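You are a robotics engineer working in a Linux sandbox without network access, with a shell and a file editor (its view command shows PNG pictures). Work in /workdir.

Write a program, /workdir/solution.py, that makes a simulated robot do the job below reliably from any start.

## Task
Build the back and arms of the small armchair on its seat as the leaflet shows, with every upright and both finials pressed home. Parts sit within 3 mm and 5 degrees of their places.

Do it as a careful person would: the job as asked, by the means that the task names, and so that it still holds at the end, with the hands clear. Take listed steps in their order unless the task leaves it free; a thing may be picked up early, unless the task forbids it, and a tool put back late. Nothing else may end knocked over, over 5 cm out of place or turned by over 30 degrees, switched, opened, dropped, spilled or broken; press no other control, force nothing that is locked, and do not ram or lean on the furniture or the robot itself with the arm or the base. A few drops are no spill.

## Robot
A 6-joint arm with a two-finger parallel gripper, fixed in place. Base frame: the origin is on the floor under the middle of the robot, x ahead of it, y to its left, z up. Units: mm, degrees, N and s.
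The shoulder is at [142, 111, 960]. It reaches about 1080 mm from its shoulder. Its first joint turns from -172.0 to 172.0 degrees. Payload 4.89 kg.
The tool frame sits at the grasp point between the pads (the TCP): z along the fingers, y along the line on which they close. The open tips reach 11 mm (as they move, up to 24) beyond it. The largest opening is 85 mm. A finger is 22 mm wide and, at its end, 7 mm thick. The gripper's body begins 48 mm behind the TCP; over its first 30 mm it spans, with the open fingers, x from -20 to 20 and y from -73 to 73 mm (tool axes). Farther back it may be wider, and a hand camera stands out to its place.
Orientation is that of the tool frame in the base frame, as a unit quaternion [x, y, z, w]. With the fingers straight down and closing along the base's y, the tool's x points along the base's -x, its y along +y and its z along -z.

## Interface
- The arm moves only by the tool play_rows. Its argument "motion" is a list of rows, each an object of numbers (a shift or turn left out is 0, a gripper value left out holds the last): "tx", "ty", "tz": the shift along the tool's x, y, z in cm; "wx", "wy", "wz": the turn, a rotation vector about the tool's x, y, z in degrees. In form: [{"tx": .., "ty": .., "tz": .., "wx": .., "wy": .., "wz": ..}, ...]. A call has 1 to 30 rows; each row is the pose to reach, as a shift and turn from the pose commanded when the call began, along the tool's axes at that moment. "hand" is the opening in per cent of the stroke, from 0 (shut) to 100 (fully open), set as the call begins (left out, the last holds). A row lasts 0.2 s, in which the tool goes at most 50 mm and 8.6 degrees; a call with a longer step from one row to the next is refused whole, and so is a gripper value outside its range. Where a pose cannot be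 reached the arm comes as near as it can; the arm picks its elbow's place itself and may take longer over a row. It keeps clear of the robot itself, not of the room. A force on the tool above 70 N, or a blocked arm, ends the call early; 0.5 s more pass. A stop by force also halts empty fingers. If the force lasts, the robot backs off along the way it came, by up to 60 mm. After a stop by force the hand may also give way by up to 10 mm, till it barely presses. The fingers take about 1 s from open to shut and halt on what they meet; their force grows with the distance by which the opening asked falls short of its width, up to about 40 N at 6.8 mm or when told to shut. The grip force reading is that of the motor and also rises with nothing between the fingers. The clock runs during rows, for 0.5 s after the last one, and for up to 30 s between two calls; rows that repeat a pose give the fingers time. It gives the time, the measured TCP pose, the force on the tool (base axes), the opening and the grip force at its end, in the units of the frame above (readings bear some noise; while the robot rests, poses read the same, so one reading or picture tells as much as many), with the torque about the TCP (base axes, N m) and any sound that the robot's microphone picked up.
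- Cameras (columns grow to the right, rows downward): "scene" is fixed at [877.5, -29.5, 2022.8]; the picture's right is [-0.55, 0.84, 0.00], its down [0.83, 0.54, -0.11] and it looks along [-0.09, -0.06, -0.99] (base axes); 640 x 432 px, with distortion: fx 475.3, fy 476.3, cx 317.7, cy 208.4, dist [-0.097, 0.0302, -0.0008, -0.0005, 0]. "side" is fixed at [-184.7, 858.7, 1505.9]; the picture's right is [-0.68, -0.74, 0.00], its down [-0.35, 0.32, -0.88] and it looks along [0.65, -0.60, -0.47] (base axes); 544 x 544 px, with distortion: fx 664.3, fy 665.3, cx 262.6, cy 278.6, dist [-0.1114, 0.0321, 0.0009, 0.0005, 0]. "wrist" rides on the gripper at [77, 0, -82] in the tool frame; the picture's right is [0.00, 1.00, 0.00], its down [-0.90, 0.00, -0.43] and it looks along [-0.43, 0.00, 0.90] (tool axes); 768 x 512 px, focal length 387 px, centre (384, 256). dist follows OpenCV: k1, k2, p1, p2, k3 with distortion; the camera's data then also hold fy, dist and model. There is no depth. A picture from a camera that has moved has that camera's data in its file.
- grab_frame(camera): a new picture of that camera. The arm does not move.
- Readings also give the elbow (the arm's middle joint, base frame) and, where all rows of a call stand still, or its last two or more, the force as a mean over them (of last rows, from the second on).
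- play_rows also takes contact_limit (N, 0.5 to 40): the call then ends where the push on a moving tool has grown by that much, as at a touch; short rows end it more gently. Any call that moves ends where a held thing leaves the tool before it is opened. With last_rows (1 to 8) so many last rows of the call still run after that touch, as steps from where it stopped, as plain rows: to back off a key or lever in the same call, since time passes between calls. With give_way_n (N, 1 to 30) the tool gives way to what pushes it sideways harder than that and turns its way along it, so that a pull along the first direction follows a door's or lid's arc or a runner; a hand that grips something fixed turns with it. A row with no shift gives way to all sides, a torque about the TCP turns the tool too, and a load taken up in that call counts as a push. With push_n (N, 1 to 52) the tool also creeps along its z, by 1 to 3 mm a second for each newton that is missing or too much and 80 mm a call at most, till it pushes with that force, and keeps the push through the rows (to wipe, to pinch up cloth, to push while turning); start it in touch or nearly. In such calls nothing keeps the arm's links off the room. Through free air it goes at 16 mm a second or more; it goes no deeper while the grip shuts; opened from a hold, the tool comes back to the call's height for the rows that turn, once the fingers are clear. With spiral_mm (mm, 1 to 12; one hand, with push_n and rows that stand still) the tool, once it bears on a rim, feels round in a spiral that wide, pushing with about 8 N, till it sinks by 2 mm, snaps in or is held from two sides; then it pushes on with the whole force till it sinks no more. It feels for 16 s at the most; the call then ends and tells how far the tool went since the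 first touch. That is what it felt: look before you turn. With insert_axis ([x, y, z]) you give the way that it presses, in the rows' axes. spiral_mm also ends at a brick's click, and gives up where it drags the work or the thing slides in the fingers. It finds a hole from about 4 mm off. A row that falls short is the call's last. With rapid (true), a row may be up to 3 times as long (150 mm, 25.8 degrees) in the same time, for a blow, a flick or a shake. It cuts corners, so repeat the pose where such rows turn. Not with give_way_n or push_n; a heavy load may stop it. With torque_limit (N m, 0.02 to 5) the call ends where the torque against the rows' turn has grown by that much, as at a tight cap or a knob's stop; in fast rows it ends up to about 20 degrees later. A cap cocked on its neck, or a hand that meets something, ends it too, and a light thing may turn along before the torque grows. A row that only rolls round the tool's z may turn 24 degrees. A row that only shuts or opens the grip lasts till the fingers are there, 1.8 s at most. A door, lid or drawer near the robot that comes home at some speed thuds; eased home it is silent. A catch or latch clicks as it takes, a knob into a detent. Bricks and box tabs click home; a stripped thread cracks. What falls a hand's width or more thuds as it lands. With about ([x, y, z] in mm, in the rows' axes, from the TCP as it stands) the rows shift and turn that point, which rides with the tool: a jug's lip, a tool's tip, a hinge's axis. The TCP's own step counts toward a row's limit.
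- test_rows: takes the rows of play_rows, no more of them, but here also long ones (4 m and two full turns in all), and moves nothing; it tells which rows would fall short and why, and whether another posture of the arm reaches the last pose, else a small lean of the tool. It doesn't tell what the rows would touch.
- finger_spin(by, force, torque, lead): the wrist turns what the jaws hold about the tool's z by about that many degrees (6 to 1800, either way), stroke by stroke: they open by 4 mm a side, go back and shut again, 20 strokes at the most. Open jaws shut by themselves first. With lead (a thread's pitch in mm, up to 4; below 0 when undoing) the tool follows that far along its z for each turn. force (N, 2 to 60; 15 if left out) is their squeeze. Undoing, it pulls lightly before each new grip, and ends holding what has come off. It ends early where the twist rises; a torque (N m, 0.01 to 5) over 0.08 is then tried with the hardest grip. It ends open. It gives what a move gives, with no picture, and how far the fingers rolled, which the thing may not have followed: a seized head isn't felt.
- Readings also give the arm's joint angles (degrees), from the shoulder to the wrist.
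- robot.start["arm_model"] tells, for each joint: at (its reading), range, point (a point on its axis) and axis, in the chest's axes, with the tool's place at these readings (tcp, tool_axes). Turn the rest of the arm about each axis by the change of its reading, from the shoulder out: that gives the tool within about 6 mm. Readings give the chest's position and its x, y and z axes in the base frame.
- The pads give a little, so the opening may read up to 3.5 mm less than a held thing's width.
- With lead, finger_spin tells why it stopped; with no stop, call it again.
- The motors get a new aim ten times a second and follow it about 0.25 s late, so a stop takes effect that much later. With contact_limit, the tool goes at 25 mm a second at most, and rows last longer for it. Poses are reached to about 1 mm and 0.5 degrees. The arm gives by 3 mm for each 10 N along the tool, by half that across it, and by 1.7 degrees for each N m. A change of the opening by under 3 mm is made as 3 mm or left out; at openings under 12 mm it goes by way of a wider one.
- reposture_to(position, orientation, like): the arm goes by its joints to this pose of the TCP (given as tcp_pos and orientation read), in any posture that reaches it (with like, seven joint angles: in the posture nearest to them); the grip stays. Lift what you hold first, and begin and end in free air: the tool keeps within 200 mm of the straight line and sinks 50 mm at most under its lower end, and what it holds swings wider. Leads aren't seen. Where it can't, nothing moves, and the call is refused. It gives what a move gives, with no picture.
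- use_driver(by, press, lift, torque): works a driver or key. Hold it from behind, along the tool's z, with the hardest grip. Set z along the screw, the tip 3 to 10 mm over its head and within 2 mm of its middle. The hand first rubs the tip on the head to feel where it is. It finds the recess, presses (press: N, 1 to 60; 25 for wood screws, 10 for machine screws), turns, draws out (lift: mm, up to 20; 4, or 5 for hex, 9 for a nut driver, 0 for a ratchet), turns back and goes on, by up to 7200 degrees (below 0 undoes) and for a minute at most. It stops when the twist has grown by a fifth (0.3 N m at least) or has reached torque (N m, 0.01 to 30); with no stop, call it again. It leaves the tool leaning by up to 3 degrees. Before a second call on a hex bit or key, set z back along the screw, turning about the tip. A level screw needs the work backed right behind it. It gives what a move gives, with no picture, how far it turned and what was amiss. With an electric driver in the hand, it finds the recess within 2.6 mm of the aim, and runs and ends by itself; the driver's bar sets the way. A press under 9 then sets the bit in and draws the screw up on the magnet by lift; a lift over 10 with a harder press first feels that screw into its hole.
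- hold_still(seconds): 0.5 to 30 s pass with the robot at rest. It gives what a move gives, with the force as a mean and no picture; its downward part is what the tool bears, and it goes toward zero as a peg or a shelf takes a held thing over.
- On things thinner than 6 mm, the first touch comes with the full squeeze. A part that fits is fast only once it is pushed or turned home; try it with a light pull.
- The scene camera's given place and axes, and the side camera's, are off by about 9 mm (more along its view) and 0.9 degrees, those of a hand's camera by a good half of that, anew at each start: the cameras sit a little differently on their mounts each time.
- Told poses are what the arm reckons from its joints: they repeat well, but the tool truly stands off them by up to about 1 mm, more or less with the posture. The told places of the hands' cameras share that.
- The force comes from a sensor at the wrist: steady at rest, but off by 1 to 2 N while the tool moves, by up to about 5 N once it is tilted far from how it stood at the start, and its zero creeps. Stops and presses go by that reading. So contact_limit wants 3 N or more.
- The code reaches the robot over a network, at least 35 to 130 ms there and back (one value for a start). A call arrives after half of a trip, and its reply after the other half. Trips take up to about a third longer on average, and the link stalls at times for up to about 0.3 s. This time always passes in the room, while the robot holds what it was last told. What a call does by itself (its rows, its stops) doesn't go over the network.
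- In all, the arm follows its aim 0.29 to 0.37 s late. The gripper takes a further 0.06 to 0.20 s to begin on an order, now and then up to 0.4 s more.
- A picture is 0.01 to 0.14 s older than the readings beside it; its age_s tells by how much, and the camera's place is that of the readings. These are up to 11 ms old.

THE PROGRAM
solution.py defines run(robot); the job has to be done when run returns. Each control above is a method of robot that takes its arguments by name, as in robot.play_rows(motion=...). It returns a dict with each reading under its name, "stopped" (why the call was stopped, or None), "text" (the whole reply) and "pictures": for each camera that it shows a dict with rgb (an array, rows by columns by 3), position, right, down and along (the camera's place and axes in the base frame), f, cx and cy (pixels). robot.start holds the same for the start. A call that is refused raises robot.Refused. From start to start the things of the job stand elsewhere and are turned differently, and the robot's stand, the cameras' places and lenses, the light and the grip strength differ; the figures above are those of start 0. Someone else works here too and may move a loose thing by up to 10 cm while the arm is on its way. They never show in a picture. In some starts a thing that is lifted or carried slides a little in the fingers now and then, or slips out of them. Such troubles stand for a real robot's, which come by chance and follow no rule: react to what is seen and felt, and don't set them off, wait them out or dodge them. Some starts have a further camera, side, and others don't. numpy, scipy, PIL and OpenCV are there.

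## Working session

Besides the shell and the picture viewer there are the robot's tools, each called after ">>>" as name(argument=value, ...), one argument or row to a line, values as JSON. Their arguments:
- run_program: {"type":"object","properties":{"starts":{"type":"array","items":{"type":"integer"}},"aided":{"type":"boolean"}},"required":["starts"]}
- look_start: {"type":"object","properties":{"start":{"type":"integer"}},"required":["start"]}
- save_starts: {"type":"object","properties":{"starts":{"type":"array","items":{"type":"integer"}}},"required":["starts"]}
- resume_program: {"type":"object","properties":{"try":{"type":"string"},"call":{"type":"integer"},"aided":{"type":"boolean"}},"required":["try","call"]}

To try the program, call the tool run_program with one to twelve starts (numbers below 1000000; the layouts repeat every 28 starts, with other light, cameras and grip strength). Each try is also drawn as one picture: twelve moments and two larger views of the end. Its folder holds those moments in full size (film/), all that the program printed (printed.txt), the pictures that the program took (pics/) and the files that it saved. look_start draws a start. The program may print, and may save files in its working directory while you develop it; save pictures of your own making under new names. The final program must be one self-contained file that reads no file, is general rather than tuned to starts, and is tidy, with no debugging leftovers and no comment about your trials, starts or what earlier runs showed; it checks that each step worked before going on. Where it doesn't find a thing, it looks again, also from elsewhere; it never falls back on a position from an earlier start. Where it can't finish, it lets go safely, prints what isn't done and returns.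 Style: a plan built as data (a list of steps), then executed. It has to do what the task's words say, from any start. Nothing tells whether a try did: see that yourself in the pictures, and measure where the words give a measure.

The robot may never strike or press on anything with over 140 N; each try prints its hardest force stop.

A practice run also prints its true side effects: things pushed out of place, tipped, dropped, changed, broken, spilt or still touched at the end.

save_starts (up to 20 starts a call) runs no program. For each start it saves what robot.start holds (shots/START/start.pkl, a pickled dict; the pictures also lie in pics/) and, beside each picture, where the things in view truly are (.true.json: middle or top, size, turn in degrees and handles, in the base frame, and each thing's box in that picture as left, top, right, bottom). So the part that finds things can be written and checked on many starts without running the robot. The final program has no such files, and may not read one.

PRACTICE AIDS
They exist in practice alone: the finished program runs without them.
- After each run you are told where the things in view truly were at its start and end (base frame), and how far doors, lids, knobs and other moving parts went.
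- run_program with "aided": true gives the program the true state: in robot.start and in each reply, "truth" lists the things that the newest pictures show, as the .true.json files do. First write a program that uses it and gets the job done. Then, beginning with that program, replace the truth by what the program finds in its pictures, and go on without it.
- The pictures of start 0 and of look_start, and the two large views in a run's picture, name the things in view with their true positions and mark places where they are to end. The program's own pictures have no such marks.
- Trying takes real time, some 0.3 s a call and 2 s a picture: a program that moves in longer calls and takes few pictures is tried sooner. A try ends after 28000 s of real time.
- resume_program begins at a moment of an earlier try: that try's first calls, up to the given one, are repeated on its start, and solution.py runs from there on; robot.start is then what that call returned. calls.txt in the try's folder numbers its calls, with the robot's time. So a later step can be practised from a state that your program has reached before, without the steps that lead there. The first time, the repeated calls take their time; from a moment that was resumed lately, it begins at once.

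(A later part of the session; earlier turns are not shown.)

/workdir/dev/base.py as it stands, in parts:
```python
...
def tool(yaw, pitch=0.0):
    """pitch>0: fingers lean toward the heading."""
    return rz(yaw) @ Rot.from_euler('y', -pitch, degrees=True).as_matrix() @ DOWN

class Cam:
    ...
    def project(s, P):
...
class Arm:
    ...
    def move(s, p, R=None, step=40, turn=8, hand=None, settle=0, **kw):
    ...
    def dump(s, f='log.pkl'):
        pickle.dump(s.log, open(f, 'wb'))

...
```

>>> run_program(
  starts=[0],
  aided=true,
)

```text
start 0: the program ran to its end; ended at 55 s after 45 calls; force stops 0; side effects: none; picture: runs/007_start0/film.png
truly, at the start (base frame, mm): chair arm middle [840.0, -426.0, 749.0], turned -90.0 degrees; chair arm middle [857.0, -582.0, 749.0], turned -28.0 degrees; curved crest rail middle [788.0, 427.0, 761.0], turned 154.0 degrees; back post middle [856.0, 288.0, 883.0], turned -83.0 degrees; back post middle [863.0, 232.0, 883.0], turned -83.0 degrees; long spindle middle [801.0, 281.0, 863.0], turned -83.0 degrees; long spindle middle [807.0, 225.0, 863.0], turned -83.0 degrees; long spindle middle [745.0, 275.0, 863.0], turned -83.0 degrees; long spindle middle [751.0, 219.0, 863.0], turned -83.0 degrees; long spindle middle [693.0, 240.0, 863.0], turned -83.0 degrees; arm stump middle [846.0, -279.0, 814.0], turned -96.0 degrees; arm stump middle [840.0, -335.0, 814.0], turned -96.0 degrees; short spindle middle [790.0, -274.0, 814.0], turned -96.0 degrees; short spindle middle [784.0, -330.0, 814.0], turned -96.0 degrees; ball finial middle [734.0, -268.0, 791.0], turned -96.0 degrees; ball finial middle [729.0, -324.0, 791.0], turned -96.0 degrees
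truly, at the end (base frame, mm): chair arm middle [840.0, -426.0, 749.0], turned -90.0 degrees; chair arm middle [857.0, -582.0, 749.0], turned -28.0 degrees; curved crest rail middle [788.0, 427.0, 761.0], turned 154.0 degrees; back post middle [856.0, 288.0, 883.0], turned -83.0 degrees; back post middle [863.0, 232.0, 883.0], turned -83.0 degrees; long spindle middle [801.0, 281.0, 863.0], turned -83.0 degrees; long spindle middle [807.0, 225.0, 863.0], turned -83.0 degrees; long spindle middle [745.0, 275.0, 863.0], turned -83.0 degrees; long spindle middle [751.0, 219.0, 863.0], turned -83.0 degrees; long spindle middle [923.0, -50.0, 861.0], turned -90.0 degrees; arm stump middle [846.0, -279.0, 814.0], turned -96.0 degrees; arm stump middle [840.0, -335.0, 814.0], turned -96.0 degrees; short spindle middle [790.0, -274.0, 814.0], turned -96.0 degrees; short spindle middle [784.0, -330.0, 814.0], turned -96.0 degrees; ball finial middle [734.0, -268.0, 791.0], turned -96.0 degrees; ball finial middle [729.0, -324.0, 791.0], turned -96.0 degrees
9] [-0.2, -2.18, 4.6] [0.27, 0.12, 0.26] gap 14.3 40.0 None {}
in [923.3, -51.1, 855.9] cmd [923.7 -51.8 853.5] [ 0.11 -0.39  0.04] F [-0.3, -2.3, 5.7] [-0.42, -2.36, 5.67] [0.25, 0.08, 0.25] gap 14.3 39.9 None {}
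in [923.6, -51.1, 852.5] cmd [923.7 -51.8 852. ] [-0.04 -0.18  0.11] F [-0.4, -2.2, 3.4] [-0.11, -2.32, 3.45] [0.34, -0.12, 0.27] gap 14.3 39.8 None {}
in [923.7, -51.1, 851.6] cmd [923.7 -51.8 850.5] [-0.15 -0.03  0.06] F [-0.7, -2.5, 5.6] [-0.56, -2.54, 5.44] [0.31, -0.03, 0.27] gap 14.3 39.6 None {}
in [923.6, -51.1, 851.3] cmd [923.7 -51.8 849. ] [-0.15 -0.18  0.06] F [-0.7, -2.6, 7.1] [-0.81, -2.56, 6.96] [0.34, 0.01, 0.29] gap 14.3 39.9 None {}
in [923.4, -51.2, 850.7] cmd [923.7 -51.8 847.5] [-0.19 -0.18  0.17] F [-0.9, -2.4, 8.8] [-1.04, -2.52, 8.68] [0.32, 0.01, 0.27] gap 14.3 40.0 None {}
in [923.3, -51.2, 850.2] cmd [923.7 -51.8 846. ] [-0.19 -0.28  0.17] F [-1.0, -2.2, 10.5] [-1.15, -2.45, 10.29] [0.32, 0.02, 0.26] gap 14.3 39.7 None {}
in [923.2, -50.9, 850.0] cmd [923.7 -51.8 844.5] [-0.19 -0.28  0.17] F [-1.2, -2.4, 12.5] [-1.21, -2.36, 12.07] [0.33, 0.05, 0.28] gap 14.3 40.1 None {}
in [923.3, -51.2, 849.2] cmd [923.7 -51.8 843. ] [-0.26 -0.43  0.02] F [-1.6, -2.3, 14.8] [-1.44, -2.31, 14.56] [0.35, 0.01, 0.28] gap 14.3 39.8 None {}
in [923.2, -50.9, 845.5] cmd [923.7 -51.8 841.5] [-0.19 -0.28  0.17] F [0.0, -1.5, 11.0] [-0.06, -1.62, 10.77] [0.22, 0.04, 0.18] gap 14.3 39.8 None {'heard': 'snap'}
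in [923.2, -51.0, 845.5] cmd [923.7 -51.8 840. ] [-0.19 -0.28  0.17] F [-0.7, -1.3, 12.5] [-0.61, -1.36, 12.65] [0.23, 0.03, 0.19] gap 14.3 39.7 None {}
in [923.2, -51.0, 845.5] cmd [923.7 -51.8 838.5] [-0.19 -0.39  0.17] F [-0.8, -1.2, 16.1] [-0.97, -1.25, 15.91] [0.23, 0.1, 0.19] gap 14.3 39.8 None {}
    {'name': 'long spindle', 'centre': [923.0, -50.0, 861.0], 'size': [15.0, 15.0, 230.0], 'yaw': -90.0, 'tilt': 0, 'foot_top_z': [746.0, 976.0]}
ease [923.4, -51.0, 845.5] cmd [923.7 -51.8 844.5] [-0.15 -0.28  0.06] F [0.3, -1.7, 5.5] [0.28, -1.67, 6.26] [0.23, -0.06, 0.19] gap 14.3 40.2 None {}
open [923.3, -51.1, 845.5] cmd [923.7 -51.8 844.5] [-0.15 -0.28  0.06] F [-1.1, -2.0, 1.2] [-0.79, -2.09, 1.29] [0.18, 0.03, 0.18] gap 29.7 0.0 None {}
back [874.1, -51.7, 892.3] cmd [874.2 -51.8 894. ] [-0.04  0.23  0.11] F [-0.6, -3.0, 0.6] [-0.96, -2.78, 0.64] [0.29, -0.01, 0.27] gap 29.7 0.2 None {}
    {'name': 'long spindle', 'centre': [923.0, -50.0, 861.0], 'size': [15.0, 15.0, 230.0], 'yaw': -90.0, 'tilt': 0, 'foot_top_z': [746.0, 976.0]}
```

```bash
cd /workdir; d=$(ls -d runs/* | tail -1); cut -c1-220 $d/printed.txt;  python3 - $d <<'EOF'
import sys; sys.path.insert(0,'/workdir/dev')
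from base import *
L=pickle.load(open(sys.argv[1]+'/log.pkl','rb'))
ims=[list(L[i][1]['pictures'].values())[0]['rgb'][...,::-1] for i in (1,2,4,6)]
ims[1]=cv2.resize(ims[1][150:350,0:300],(768,512),interpolation=cv2.INTER_CUBIC)
cv2.imwrite('pics/m.png',np.vstack([np.hstack(ims[r*2:r*2+2]) for r in range(2)]))
EOF
```

```text
pre [650.3, 235.3, 890.2] cmd [650.9 235.1 890.4] [ 0.15 -0.    0.14] F [-0.6, -2.3, 1.2] [-0.6, -1.82, 1.21] [0.18, 0.08, 0.22] gap 38.8 0.0 None {}
at [692.8, 240.5, 847.1] cmd [693.  240.3 848. ] [ 0.15 -0.    0.14] F [-1.7, -2.0, 1.4] [-1.25, -1.75, 1.35] [0.16, -0.02, 0.16] gap 38.5 0.1 None {}
shut [692.8, 240.5, 847.1] cmd [693.  240.3 848. ] [ 0.15 -0.    0.14] F [-1.5, -1.8, 1.4] [-1.48, -1.99, 1.35] [0.14, -0.01, 0.13] gap 14.3 39.8 None {}
up [692.7, 240.1, 897.9] cmd [693.  240.3 898. ] [ 0.15 -0.    0.14] F [-1.5, -1.9, 0.7] [-1.43, -1.76, 0.72] [0.18, -0.04, 0.14] gap 14.3 40.2 None {}
over [923.2, -51.0, 886.8] cmd [923.7 -51.8 887. ] [ 0.11 -0.18  0.04] F [-1.2, -2.1, 1.0] [-0.41, -2.29, 1.05] [0.18, 0.0, 0.18] gap 14.3 39.4 None {}
small [923.6, -51.6, 886.9] cmd [924.  -51.8 887. ] [ 0.11 -0.18  0.04] F [-1.1, -2.1, 1.2] None [0.18, 0.02, 0.18] gap 14.3 39.9 None {}
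small [924.6, -51.2, 886.8] cmd [924.3 -51.8 887. ] [ 0.11 -0.18  0.04] F [-1.3, -2.4, 0.8] None [0.2, -0.02, 0.21] gap 14.3 39.9 None {}
small [924.6, -51.2, 886.9] cmd [924.  -51.8 887. ] [ 0.11 -0.18  0.04] F [-1.3, -2.3, 0.7] None [0.19, -0.04, 0.22] gap 14.3 39.7 None {}
small [923.8, -51.7, 886.9] cmd [923.7 -51.8 887. ] [ 0.11 -0.18  0.04] F [-1.2, -2.9, 1.1] None [0.26, 0.04, 0.26] gap 14.3 39.8 None {}
small [923.3, -51.0, 887.1] cmd [923.7 -51.4 887. ] [ 0.11 -0.18  0.04] F [-0.9, -2.9, 0.5] None [0.27, 0.0, 0.28] gap 14.3 39.7 None {}
small [923.3, -51.0, 887.0] cmd [923.7 -51.8 887. ] [ 0.11 -0.18  0.04] F [-0.9, -3.0, 0.6] None [0.28, 0.01, 0.29] gap 14.3 39.6 None {}
near [923.5, -51.3, 865.7] cmd [923.7 -51.8 866. ] [ 0.11 -0.18  0.04] F [-1.5, -2.4, 2.0] [-1.17, -2.34, 1.93] [0.22, 0.08, 0.22] gap 14.3 39.7 None {}
in [923.6, -51.5, 863.6] cmd [923.7 -51.8 864. ] [ 0.11 -0.18  0.04] F [-0.8, -1.9, 1.4] [-0.85, -2.1, 1.31] [0.17, 0.09, 0.17] gap 14.3 39.3 None {}
in [923.7, -51.4, 862.8] cmd [923.7 -51.8 862.5] [ 0.11 -0.18  0.04] F [-0.7, -2.4, 1.6] [-0.58, -2.32, 1.31] [0.24, 0.12, 0.24] gap 14.3 39.9 None {}
in [923.4, -51.4, 860.7] cmd [923.7 -51.8 861. ] [ 0.11 -0.18  0.04] F [-0.5, -2.5, 1.7] [-0.54, -2.54, 1.74] [0.25, 0.15, 0.24] gap 14.3 40.6 None {}
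in [923.5, -51.5, 859.6] cmd [923.7 -51.8 859.5] [ 0.11 -0.18  0.04] F [-0.8, -2.1, 1.5] [-0.86, -2.12, 1.42] [0.17, 0.09, 0.2] gap 14.3 39.9 None {}
in [923.5, -51.4, 857.9] cmd [923.7 -51.8 858. ] [ 0.17 -0.18  0.19] F [-0.5, -2.0, 2.4] [-0.68, -1.94, 2.11] [0.24, 0.14, 0.23] gap 14.3 39.9 None {}
in [923.5, -51.2, 856.7] cmd [923.7 -51.8 856.5] [ 0.11 -0.28  0.04] F [-0.2, -2.2, 3.9] [-0.18, -2.08, 3.69] [0.25, 0.09, 0.26] gap 14.3 40.2 None {}
in [923.4, -51.2, 856.2] cmd [923.7 -51.8 855. ] [ 0.11 -0.39  0.04] F [-0.3, -2.3, 4.9] [-0.2, -2.18, 4.6] [0.27, 0.12, 0.26] gap 14.3 40.0 None {}
in [923.3, -51.1, 855.9] cmd [923.7 -51.8 853.5] [ 0.11 -0.39  0.04] F [-0.3, -2.3, 5.7] [-0.42, -2.36, 5.67] [0.25, 0.08, 0.25] gap 14.3 39.9 None {}
in [923.6, -51.1, 852.5] cmd [923.7 -51.8 852. ] [-0.04 -0.18  0.11] F [-0.4, -2.2, 3.4] [-0.11, -2.32, 3.45] [0.34, -0.12, 0.27] gap 14.3 39.8 None {}
in [923.7, -51.1, 851.6] cmd [923.7 -51.8 850.5] [-0.15 -0.03  0.06] F [-0.7, -2.5, 5.6] [-0.56, -2.54, 5.44] [0.31, -0.03, 0.27] gap 14.3 39.6 None {}
in [923.6, -51.1, 851.3] cmd [923.7 -51.8 849. ] [-0.15 -0.18  0.06] F [-0.7, -2.6, 7.1] [-0.81, -2.56, 6.96] [0.34, 0.01, 0.29] gap 14.3 39.9 None {}
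in [923.4, -51.2, 850.7] cmd [923.7 -51.8 847.5] [-0.19 -0.18  0.17] F [-0.9, -2.4, 8.8] [-1.04, -2.52, 8.68] [0.32, 0.01, 0.27] gap 14.3 40.0 None {}
in [923.3, -51.2, 850.2] cmd [923.7 -51.8 846. ] [-0.19 -0.28  0.17] F [-1.0, -2.2, 10.5] [-1.15, -2.45, 10.29] [0.32, 0.02, 0.26] gap 14.3 39.7 None {}
in [923.2, -50.9, 850.0] cmd [923.7 -51.8 844.5] [-0.19 -0.28  0.17] F [-1.2, -2.4, 12.5] [-1.21, -2.36, 12.07] [0.33, 0.05, 0.28] gap 14.3 40.1 None {}
in [923.3, -51.2, 849.2] cmd [923.7 -51.8 843. ] [-0.26 -0.43  0.02] F [-1.6, -2.3, 14.8] [-1.44, -2.31, 14.56] [0.35, 0.01, 0.28] gap 14.3 39.8 None {}
in [923.2, -50.9, 845.5] cmd [923.7 -51.8 841.5] [-0.19 -0.28  0.17] F [0.0, -1.5, 11.0] [-0.06, -1.62, 10.77] [0.22, 0.04, 0.18] gap 14.3 39.8 None {'heard': 'snap'}
in [923.2, -51.0, 845.5] cmd [923.7 -51.8 840. ] [-0.19 -0.28  0.17] F [-0.7, -1.3, 12.5] [-0.61, -1.36, 12.65] [0.23, 0.03, 0.19] gap 14.3 39.7 None {}
in [923.2, -51.0, 845.5] cmd [923.7 -51.8 838.5] [-0.19 -0.39  0.17] F [-0.8, -1.2, 16.1] [-0.97, -1.25, 15.91] [0.23, 0.1, 0.19] gap 14.3 39.8 None {}
    {'name': 'long spindle', 'centre': [923.0, -50.0, 861.0], 'size': [15.0, 15.0, 230.0], 'yaw': -90.0, 'tilt': 0, 'foot_top_z': [746.0, 976.0]}
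ease [923.4, -51.0, 845.5] cmd [923.7 -51.8 844.5] [-0.15 -0.28  0.06] F [0.3, -1.7, 5.5] [0.28, -1.67, 6.26] [0.23, -0.06, 0.19] gap 14.3 40.2 None {}
open [923.3, -51.1, 845.5] cmd [923.7 -51.8 844.5] [-0.15 -0.28  0.06] F [-1.1, -2.0, 1.2] [-0.79, -2.09, 1.29] [0.18, 0.03, 0.18] gap 29.7 0.0 None {}
back [874.1, -51.7, 892.3] cmd [874.2 -51.8 894. ] [-0.04  0.23  0.11] F [-0.6, -3.0, 0.6] [-0.96, -2.78, 0.64] [0.29, -0.01, 0.27] gap 29.7 0.2 None {}
    {'name': 'long spindle', 'centre': [923.0, -50.0, 861.0], 'size': [15.0, 15.0, 230.0], 'yaw': -90.0, 'tilt': 0, 'foot_top_z': [746.0, 976.0]}
```

View /workdir/pics/m.png

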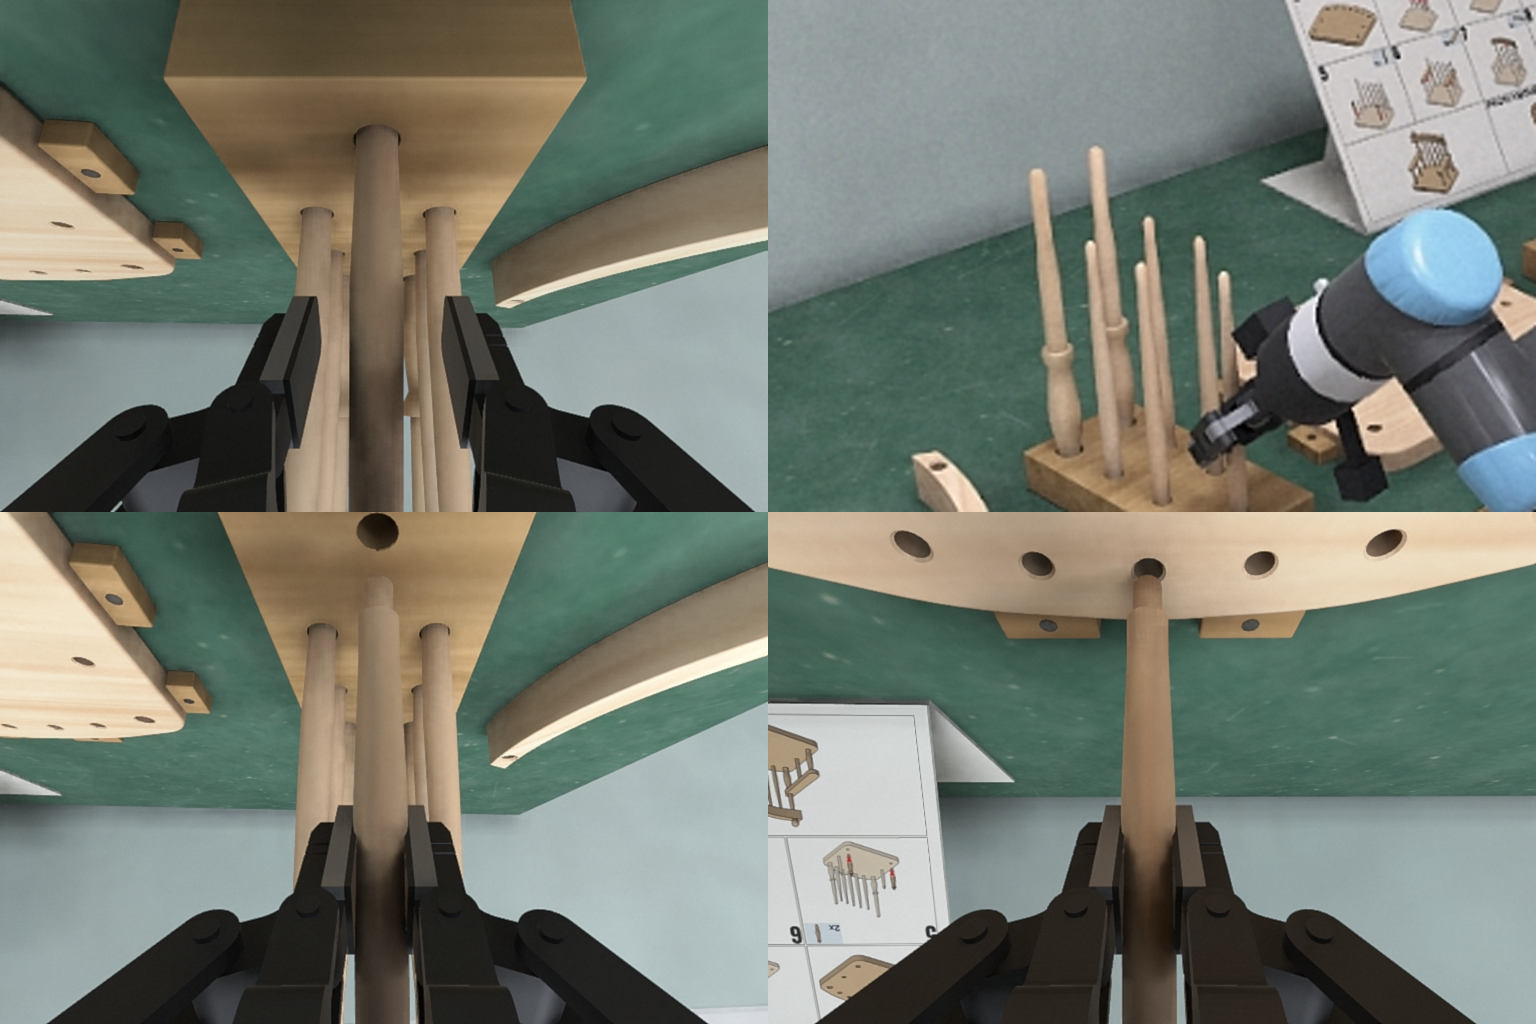

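```bash
cd /workdir; python3 - <<'EOF'
import sys; sys.path.insert(0,'/workdir/dev')
from base import *
S=[]
for i in range(28):
    d=pickle.load(open(f'shots/{i}/start.pkl','rb')); c=Cam(d['pictures']['wrist']); R=Rot.from_quat(d['orientation']).as_matrix()
    if i<5: print((R.T@(c.p-d['tcp_pos'])).round(1),(c.R@R).round(4).ravel(),c.K[0,0], c.dist)
    S.append([*d['pictures']['scene']['position'],d['pictures']['scene']['f'],*d['pictures']['side']['position']])
print(np.min(S,0),np.max(S,0))
EOF
cat dev/base.py > solution.py; cat >> solution.py <<'EOF'

def run(robot):
    a = Arm(robot)
    sd = Cam(robot.start['pictures']['side'])
    Q = sd.p + sd.R[2] * 560
    head = np.degrees(np.arctan2(sd.R[2][1], sd.R[2][0]))
    def show(name, yaws, dz=0, pitch=0):
        a.move([a.p[0], a.p[1], max(a.p[2], 1000)]); a.move([520, a.p[1], 1150]); a.move([480, 350, 1180], tool(30))
        for y in yaws:
            r = a.move(Q + [0, 0, dz], tool(y, pitch), settle=3); print(name, r['tcp_pos'], a.p.round(), r['finger_gap'])
            a.log.append((name, dict(robot.grab_frame(camera='side'), last=r)))
        a.log.append((name + ' w', dict(robot.grab_frame(camera='wrist'), last=r)))
        a.move([480, 350, 1180], tool(30))
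    show('hand', [head + 90, head + 180], -80)
    a.move(a.p, hand=20, settle=4)
    show('hand', [head + 180], -80)
    for name, P, yaw in [('post', [863, 232, 748 + 145], -60), ('stump', [846, -279, 748 + 95], 45), ('finial', [734, -268.5, 795], 0)]:
        P = np.array(P, float); R = tool(yaw, 45) if name != 'post' else tool(70, 45)
        a.move([560, P[1] * .8, 1150], R, hand=50); a.move([P[0], P[1], 1130]); a.move(P + [0, 0, 60]); a.move(P, step=10, settle=2)
        r = a.move(P, hand=0, settle=5); print(name, r['finger_gap'])
        a.move(P + [0, 0, 50], step=8, settle=2); a.log.append((name + ' lift', dict(robot.grab_frame(camera='wrist'), last=a.last)))
        a.move([P[0], P[1], 1170 if name == 'post' else 1000])
        show(name, [head + 90], 30, 45 if name != 'finial' else 100)
        a.move([560, P[1] * .8, 1170], R); a.move([P[0], P[1], 1170 if name == 'post' else 1000]); a.move(P + [0, 0, 50]); a.move(P + [0, 0, .5], step=6, settle=2)
        a.move(a.p, hand=50, settle=5); a.move([P[0], P[1], 1130])
    a.dump()
EOF
```

```text
[ 76.4   0.2 -81.4] [ 1.000e-04  1.000e+00  2.700e-03 -9.026e-01  1.300e-03 -4.307e-01
 -4.307e-01 -2.300e-03  9.026e-01] 387.0 [0. 0. 0. 0. 0.]
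[ 77.4  -0.5 -81.6] [-9.000e-04  1.000e+00 -1.000e-04 -9.021e-01 -8.000e-04 -4.314e-01
 -4.314e-01 -2.000e-04  9.021e-01] 387.0 [0. 0. 0. 0. 0.]
[ 77.3   0.3 -81.6] [-4.000e-04  1.000e+00  7.000e-04 -9.026e-01 -1.000e-04 -4.304e-01
 -4.304e-01 -8.000e-04  9.027e-01] 387.0 [0. 0. 0. 0. 0.]
[ 76.6  -0.2 -81.7] [-4.000e-04  1.000e+00  7.000e-04 -9.030e-01  0.000e+00 -4.295e-01
 -4.295e-01 -9.000e-04  9.030e-01] 387.0 [0. 0. 0. 0. 0.]
[ 77.1   0.  -81.5] [ 5.000e-04  1.000e+00 -8.000e-04 -9.032e-01  1.000e-04 -4.294e-01
 -4.294e-01  1.000e-03  9.032e-01] 387.0 [0. 0. 0. 0. 0.]
[  157.6  -413.2  1868.2   372.8  -184.7 -1407.2  1103. ] [ 974.6  253.2 2245.5  540.4  743.5 1253.3 1505.9]
```

>>> run_program(
  starts=[0],
)

```text
start 0: the program ran to its end; ended at 160 s after 80 calls; force stops 2, the hardest at 109 N; side effects: armchair finial1 on the floor; picture: runs/008_start0/film.png
truly, at the start (base frame, mm): chair arm middle [840.0, -426.0, 749.0], turned -90.0 degrees; chair arm middle [857.0, -582.0, 749.0], turned -28.0 degrees; curved crest rail middle [788.0, 427.0, 761.0], turned 154.0 degrees; back post middle [856.0, 288.0, 883.0], turned -83.0 degrees; back post middle [863.0, 232.0, 883.0], turned -83.0 degrees; long spindle middle [801.0, 281.0, 863.0], turned -83.0 degrees; long spindle middle [807.0, 225.0, 863.0], turned -83.0 degrees; long spindle middle [745.0, 275.0, 863.0], turned -83.0 degrees; long spindle middle [751.0, 219.0, 863.0], turned -83.0 degrees; long spindle middle [693.0, 240.0, 863.0], turned -83.0 degrees; arm stump middle [846.0, -279.0, 814.0], turned -96.0 degrees; arm stump middle [840.0, -335.0, 814.0], turned -96.0 degrees; short spindle middle [790.0, -274.0, 814.0], turned -96.0 degrees; short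 spindle middle [784.0, -330.0, 814.0], turned -96.0 degrees; ball finial middle [734.0, -268.0, 791.0], turned -96.0 degrees; ball finial middle [729.0, -324.0, 791.0], turned -96.0 degrees
truly, at the end (base frame, mm): chair arm middle [840.0, -426.0, 749.0], turned -90.0 degrees; chair arm middle [857.0, -582.0, 749.0], turned -28.0 degrees; curved crest rail middle [788.0, 427.0, 761.0], turned 154.0 degrees; back post middle [856.0, 288.0, 883.0], turned -83.0 degrees; back post middle [864.0, 232.0, 883.0], turned -83.0 degrees; long spindle middle [801.0, 281.0, 863.0], turned -83.0 degrees; long spindle middle [809.0, 217.0, 863.0], turned -96.0 degrees; long spindle middle [745.0, 275.0, 863.0], turned -83.0 degrees; long spindle middle [751.0, 219.0, 863.0], turned -83.0 degrees; long spindle middle [693.0, 240.0, 863.0], turned -83.0 degrees; arm stump middle [843.0, -282.0, 814.0], turned -91.0 degrees; arm stump middle [833.0, -340.0, 814.0], turned -96.0 degrees; short spindle middle [785.0, -280.0, 814.0], turned -106.0 degrees; short spindle middle [776.0, -328.0, 814.0], turned -102.0 degrees; ball finial middle [190.0, -925.0, 13.0], turned 132.0 degrees; ball finial middle [717.0, -318.0, 791.0], turned -103.0 degrees
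hand [178.8, 524.5, 1162.2] [ 180.  525. 1163.] 85.0
hand [178.7, 524.7, 1162.2] [ 180.  525. 1163.] 85.0
hand [179.1, 524.1, 1162.6] [ 180.  525. 1163.] 17.1
post 13.3
post [176.1, 525.7, 1264.7] [ 180.  525. 1273.] 34.6
stump 20.3
stump [176.3, 526.0, 1265.0] [ 180.  525. 1273.] 18.5
finial 25.5
finial [346.9, 426.0, 1213.3] [ 180.  525. 1273.] 25.5
```

```bash
cd /workdir; d=$(ls -d runs/* | tail -1); python3 - $d <<'EOF'
import sys; sys.path.insert(0,'/workdir/dev')
from base import *
L=pickle.load(open(sys.argv[1]+'/log.pkl','rb'))
ims=[]
for n,r in L:
    if 'side' not in r['pictures']: continue
    c=Cam(r['pictures']['side']); p=np.array(r['last']['tcp_pos']); R=Rot.from_quat(r['last']['orientation']).as_matrix()
    t=c.R[0]; s=2
    if n=='hand':
        U,Z=np.meshgrid(np.arange(-120,120,1/s),np.arange(250,-40,-1/s)); z1=250; u0=-120
    else:
        s=3.6; U,Z=np.meshgrid(np.arange(-35,35,1/s),np.arange(5,-156.1,-1/s)[:580]); z1=5; u0=-35
        if n=='finial': s=8; U,Z=np.meshgrid(np.arange(-22,22,1/s),np.arange(36,-36.5,-1/s)[:580]); z1=36; u0=-22
    uv=c.project(p+U[...,None]*t+Z[...,None]*np.array([0,0,1.])).astype(np.float32)
    im=cv2.remap((255*(c.rgb[...,::-1]/255.)**.7).astype(np.uint8),uv[...,0],uv[...,1],cv2.INTER_CUBIC)
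    for z in range(-200,260,20):
        y=int((z1-z)*s); cv2.line(im,(0,y),(8,y),(0,0,255),1); cv2.putText(im,str(z),(8,y+4),0,.35,(0,255,255),1)
        u=int((z-u0)*s); cv2.line(im,(u,0),(u,8+8*(z==0)),(0,0,255),1)
    ims.append(im[:580])
a=np.hstack(ims[:3]); b=np.hstack(ims[3:]); w=[r for n,r in L if n=='finial lift'][0]['pictures']['wrist']['rgb'][100:512,230:540,::-1]
b=np.hstack([b,cv2.resize(w,(436,580))]); b=np.pad(b,((0,0),(0,a.shape[1]-b.shape[1]),(0,0)))
cv2.imwrite('pics/m.png',np.vstack([a,b]))
EOF
```

```text
(no output)
```

View /workdir/pics/m.png

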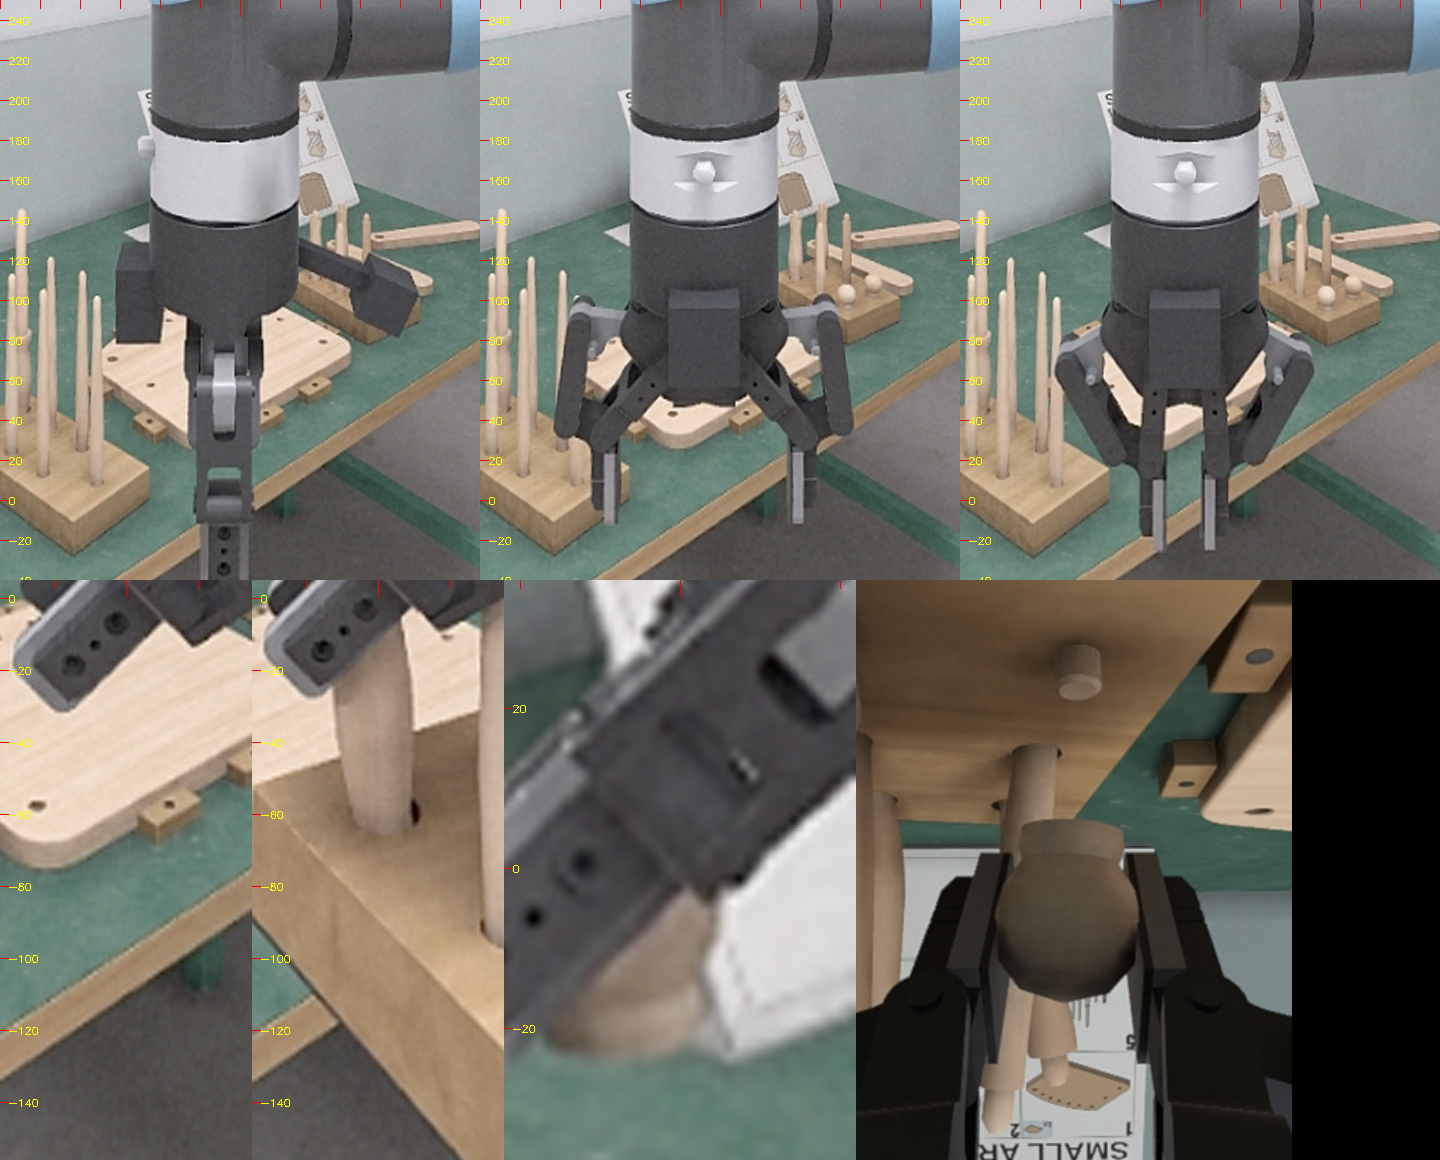

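```bash
cd /workdir; d=$(ls -d runs/* | tail -1); python3 - $d <<'EOF'
import sys; sys.path.insert(0,'/workdir/dev')
from base import *
L=pickle.load(open(sys.argv[1]+'/log.pkl','rb'))
ims=[]
for n,r in L:
    print(n, r['last']['tcp_pos'], r['last']['orientation'], r['last']['contact_force'], r['last']['finger_gap'], r['last']['stopped'])
    if n in('post lift','stump lift','stump','post w'): ims.append(cv2.resize(list(r['pictures'].values())[0]['rgb'][...,::-1],(576,384)))
cv2.imwrite('pics/m.png',np.vstack([np.hstack(ims[:2]),np.hstack(ims[2:])]))
EOF
grep -n -i -E "stop|force" $d/calls.txt | head
```

```text
hand [178.8, 524.5, 1162.2] [-0.404, 0.915, 0.0, -0.001] [0.7, -0.1, 0.0] 85.0 None
hand [178.7, 524.7, 1162.2] [0.932, -0.362, 0.0, 0.001] [0.0, -0.7, -0.4] 85.0 None
hand w [178.7, 524.7, 1162.2] [0.932, -0.362, 0.0, 0.001] [0.0, -0.7, -0.4] 85.0 None
hand [179.1, 524.1, 1162.6] [0.932, -0.363, 0.001, -0.001] [-0.6, -0.4, -0.5] 17.1 None
hand w [179.1, 524.1, 1162.6] [0.932, -0.363, 0.001, -0.001] [-0.6, -0.4, -0.5] 17.1 None
post lift [861.9, 232.6, 941.1] [-0.525, 0.762, 0.242, 0.292] [0.6, 4.1, 0.9] 34.6 None
post [176.1, 525.7, 1264.7] [-0.369, 0.845, 0.153, 0.356] [-0.1, 0.6, 0.7] 34.6 None
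post w [176.1, 525.7, 1264.7] [-0.369, 0.845, 0.153, 0.356] [-0.1, 0.6, 0.7] 34.6 None
stump lift [844.3, -277.9, 886.5] [-0.353, 0.849, 0.146, 0.364] [-0.4, 1.6, -3.9] 19.9 None
stump [176.3, 526.0, 1265.0] [-0.37, 0.845, 0.154, 0.354] [-0.9, 1.6, -3.4] 18.5 None
stump w [176.3, 526.0, 1265.0] [-0.37, 0.845, 0.154, 0.354] [-0.9, 1.6, -3.4] 18.5 None
finial lift [733.2, -267.5, 839.1] [0.003, 0.922, 0.003, 0.388] [-1.4, -2.3, 0.0] 25.5 None
finial [346.9, 426.0, 1213.3] [-0.285, 0.883, 0.15, 0.342] [-0.1, 1.0, 0.0] 25.5 None
finial w [346.9, 426.0, 1213.3] [-0.285, 0.883, 0.15, 0.342] [-0.1, 1.0, 0.0] 25.5 None
```

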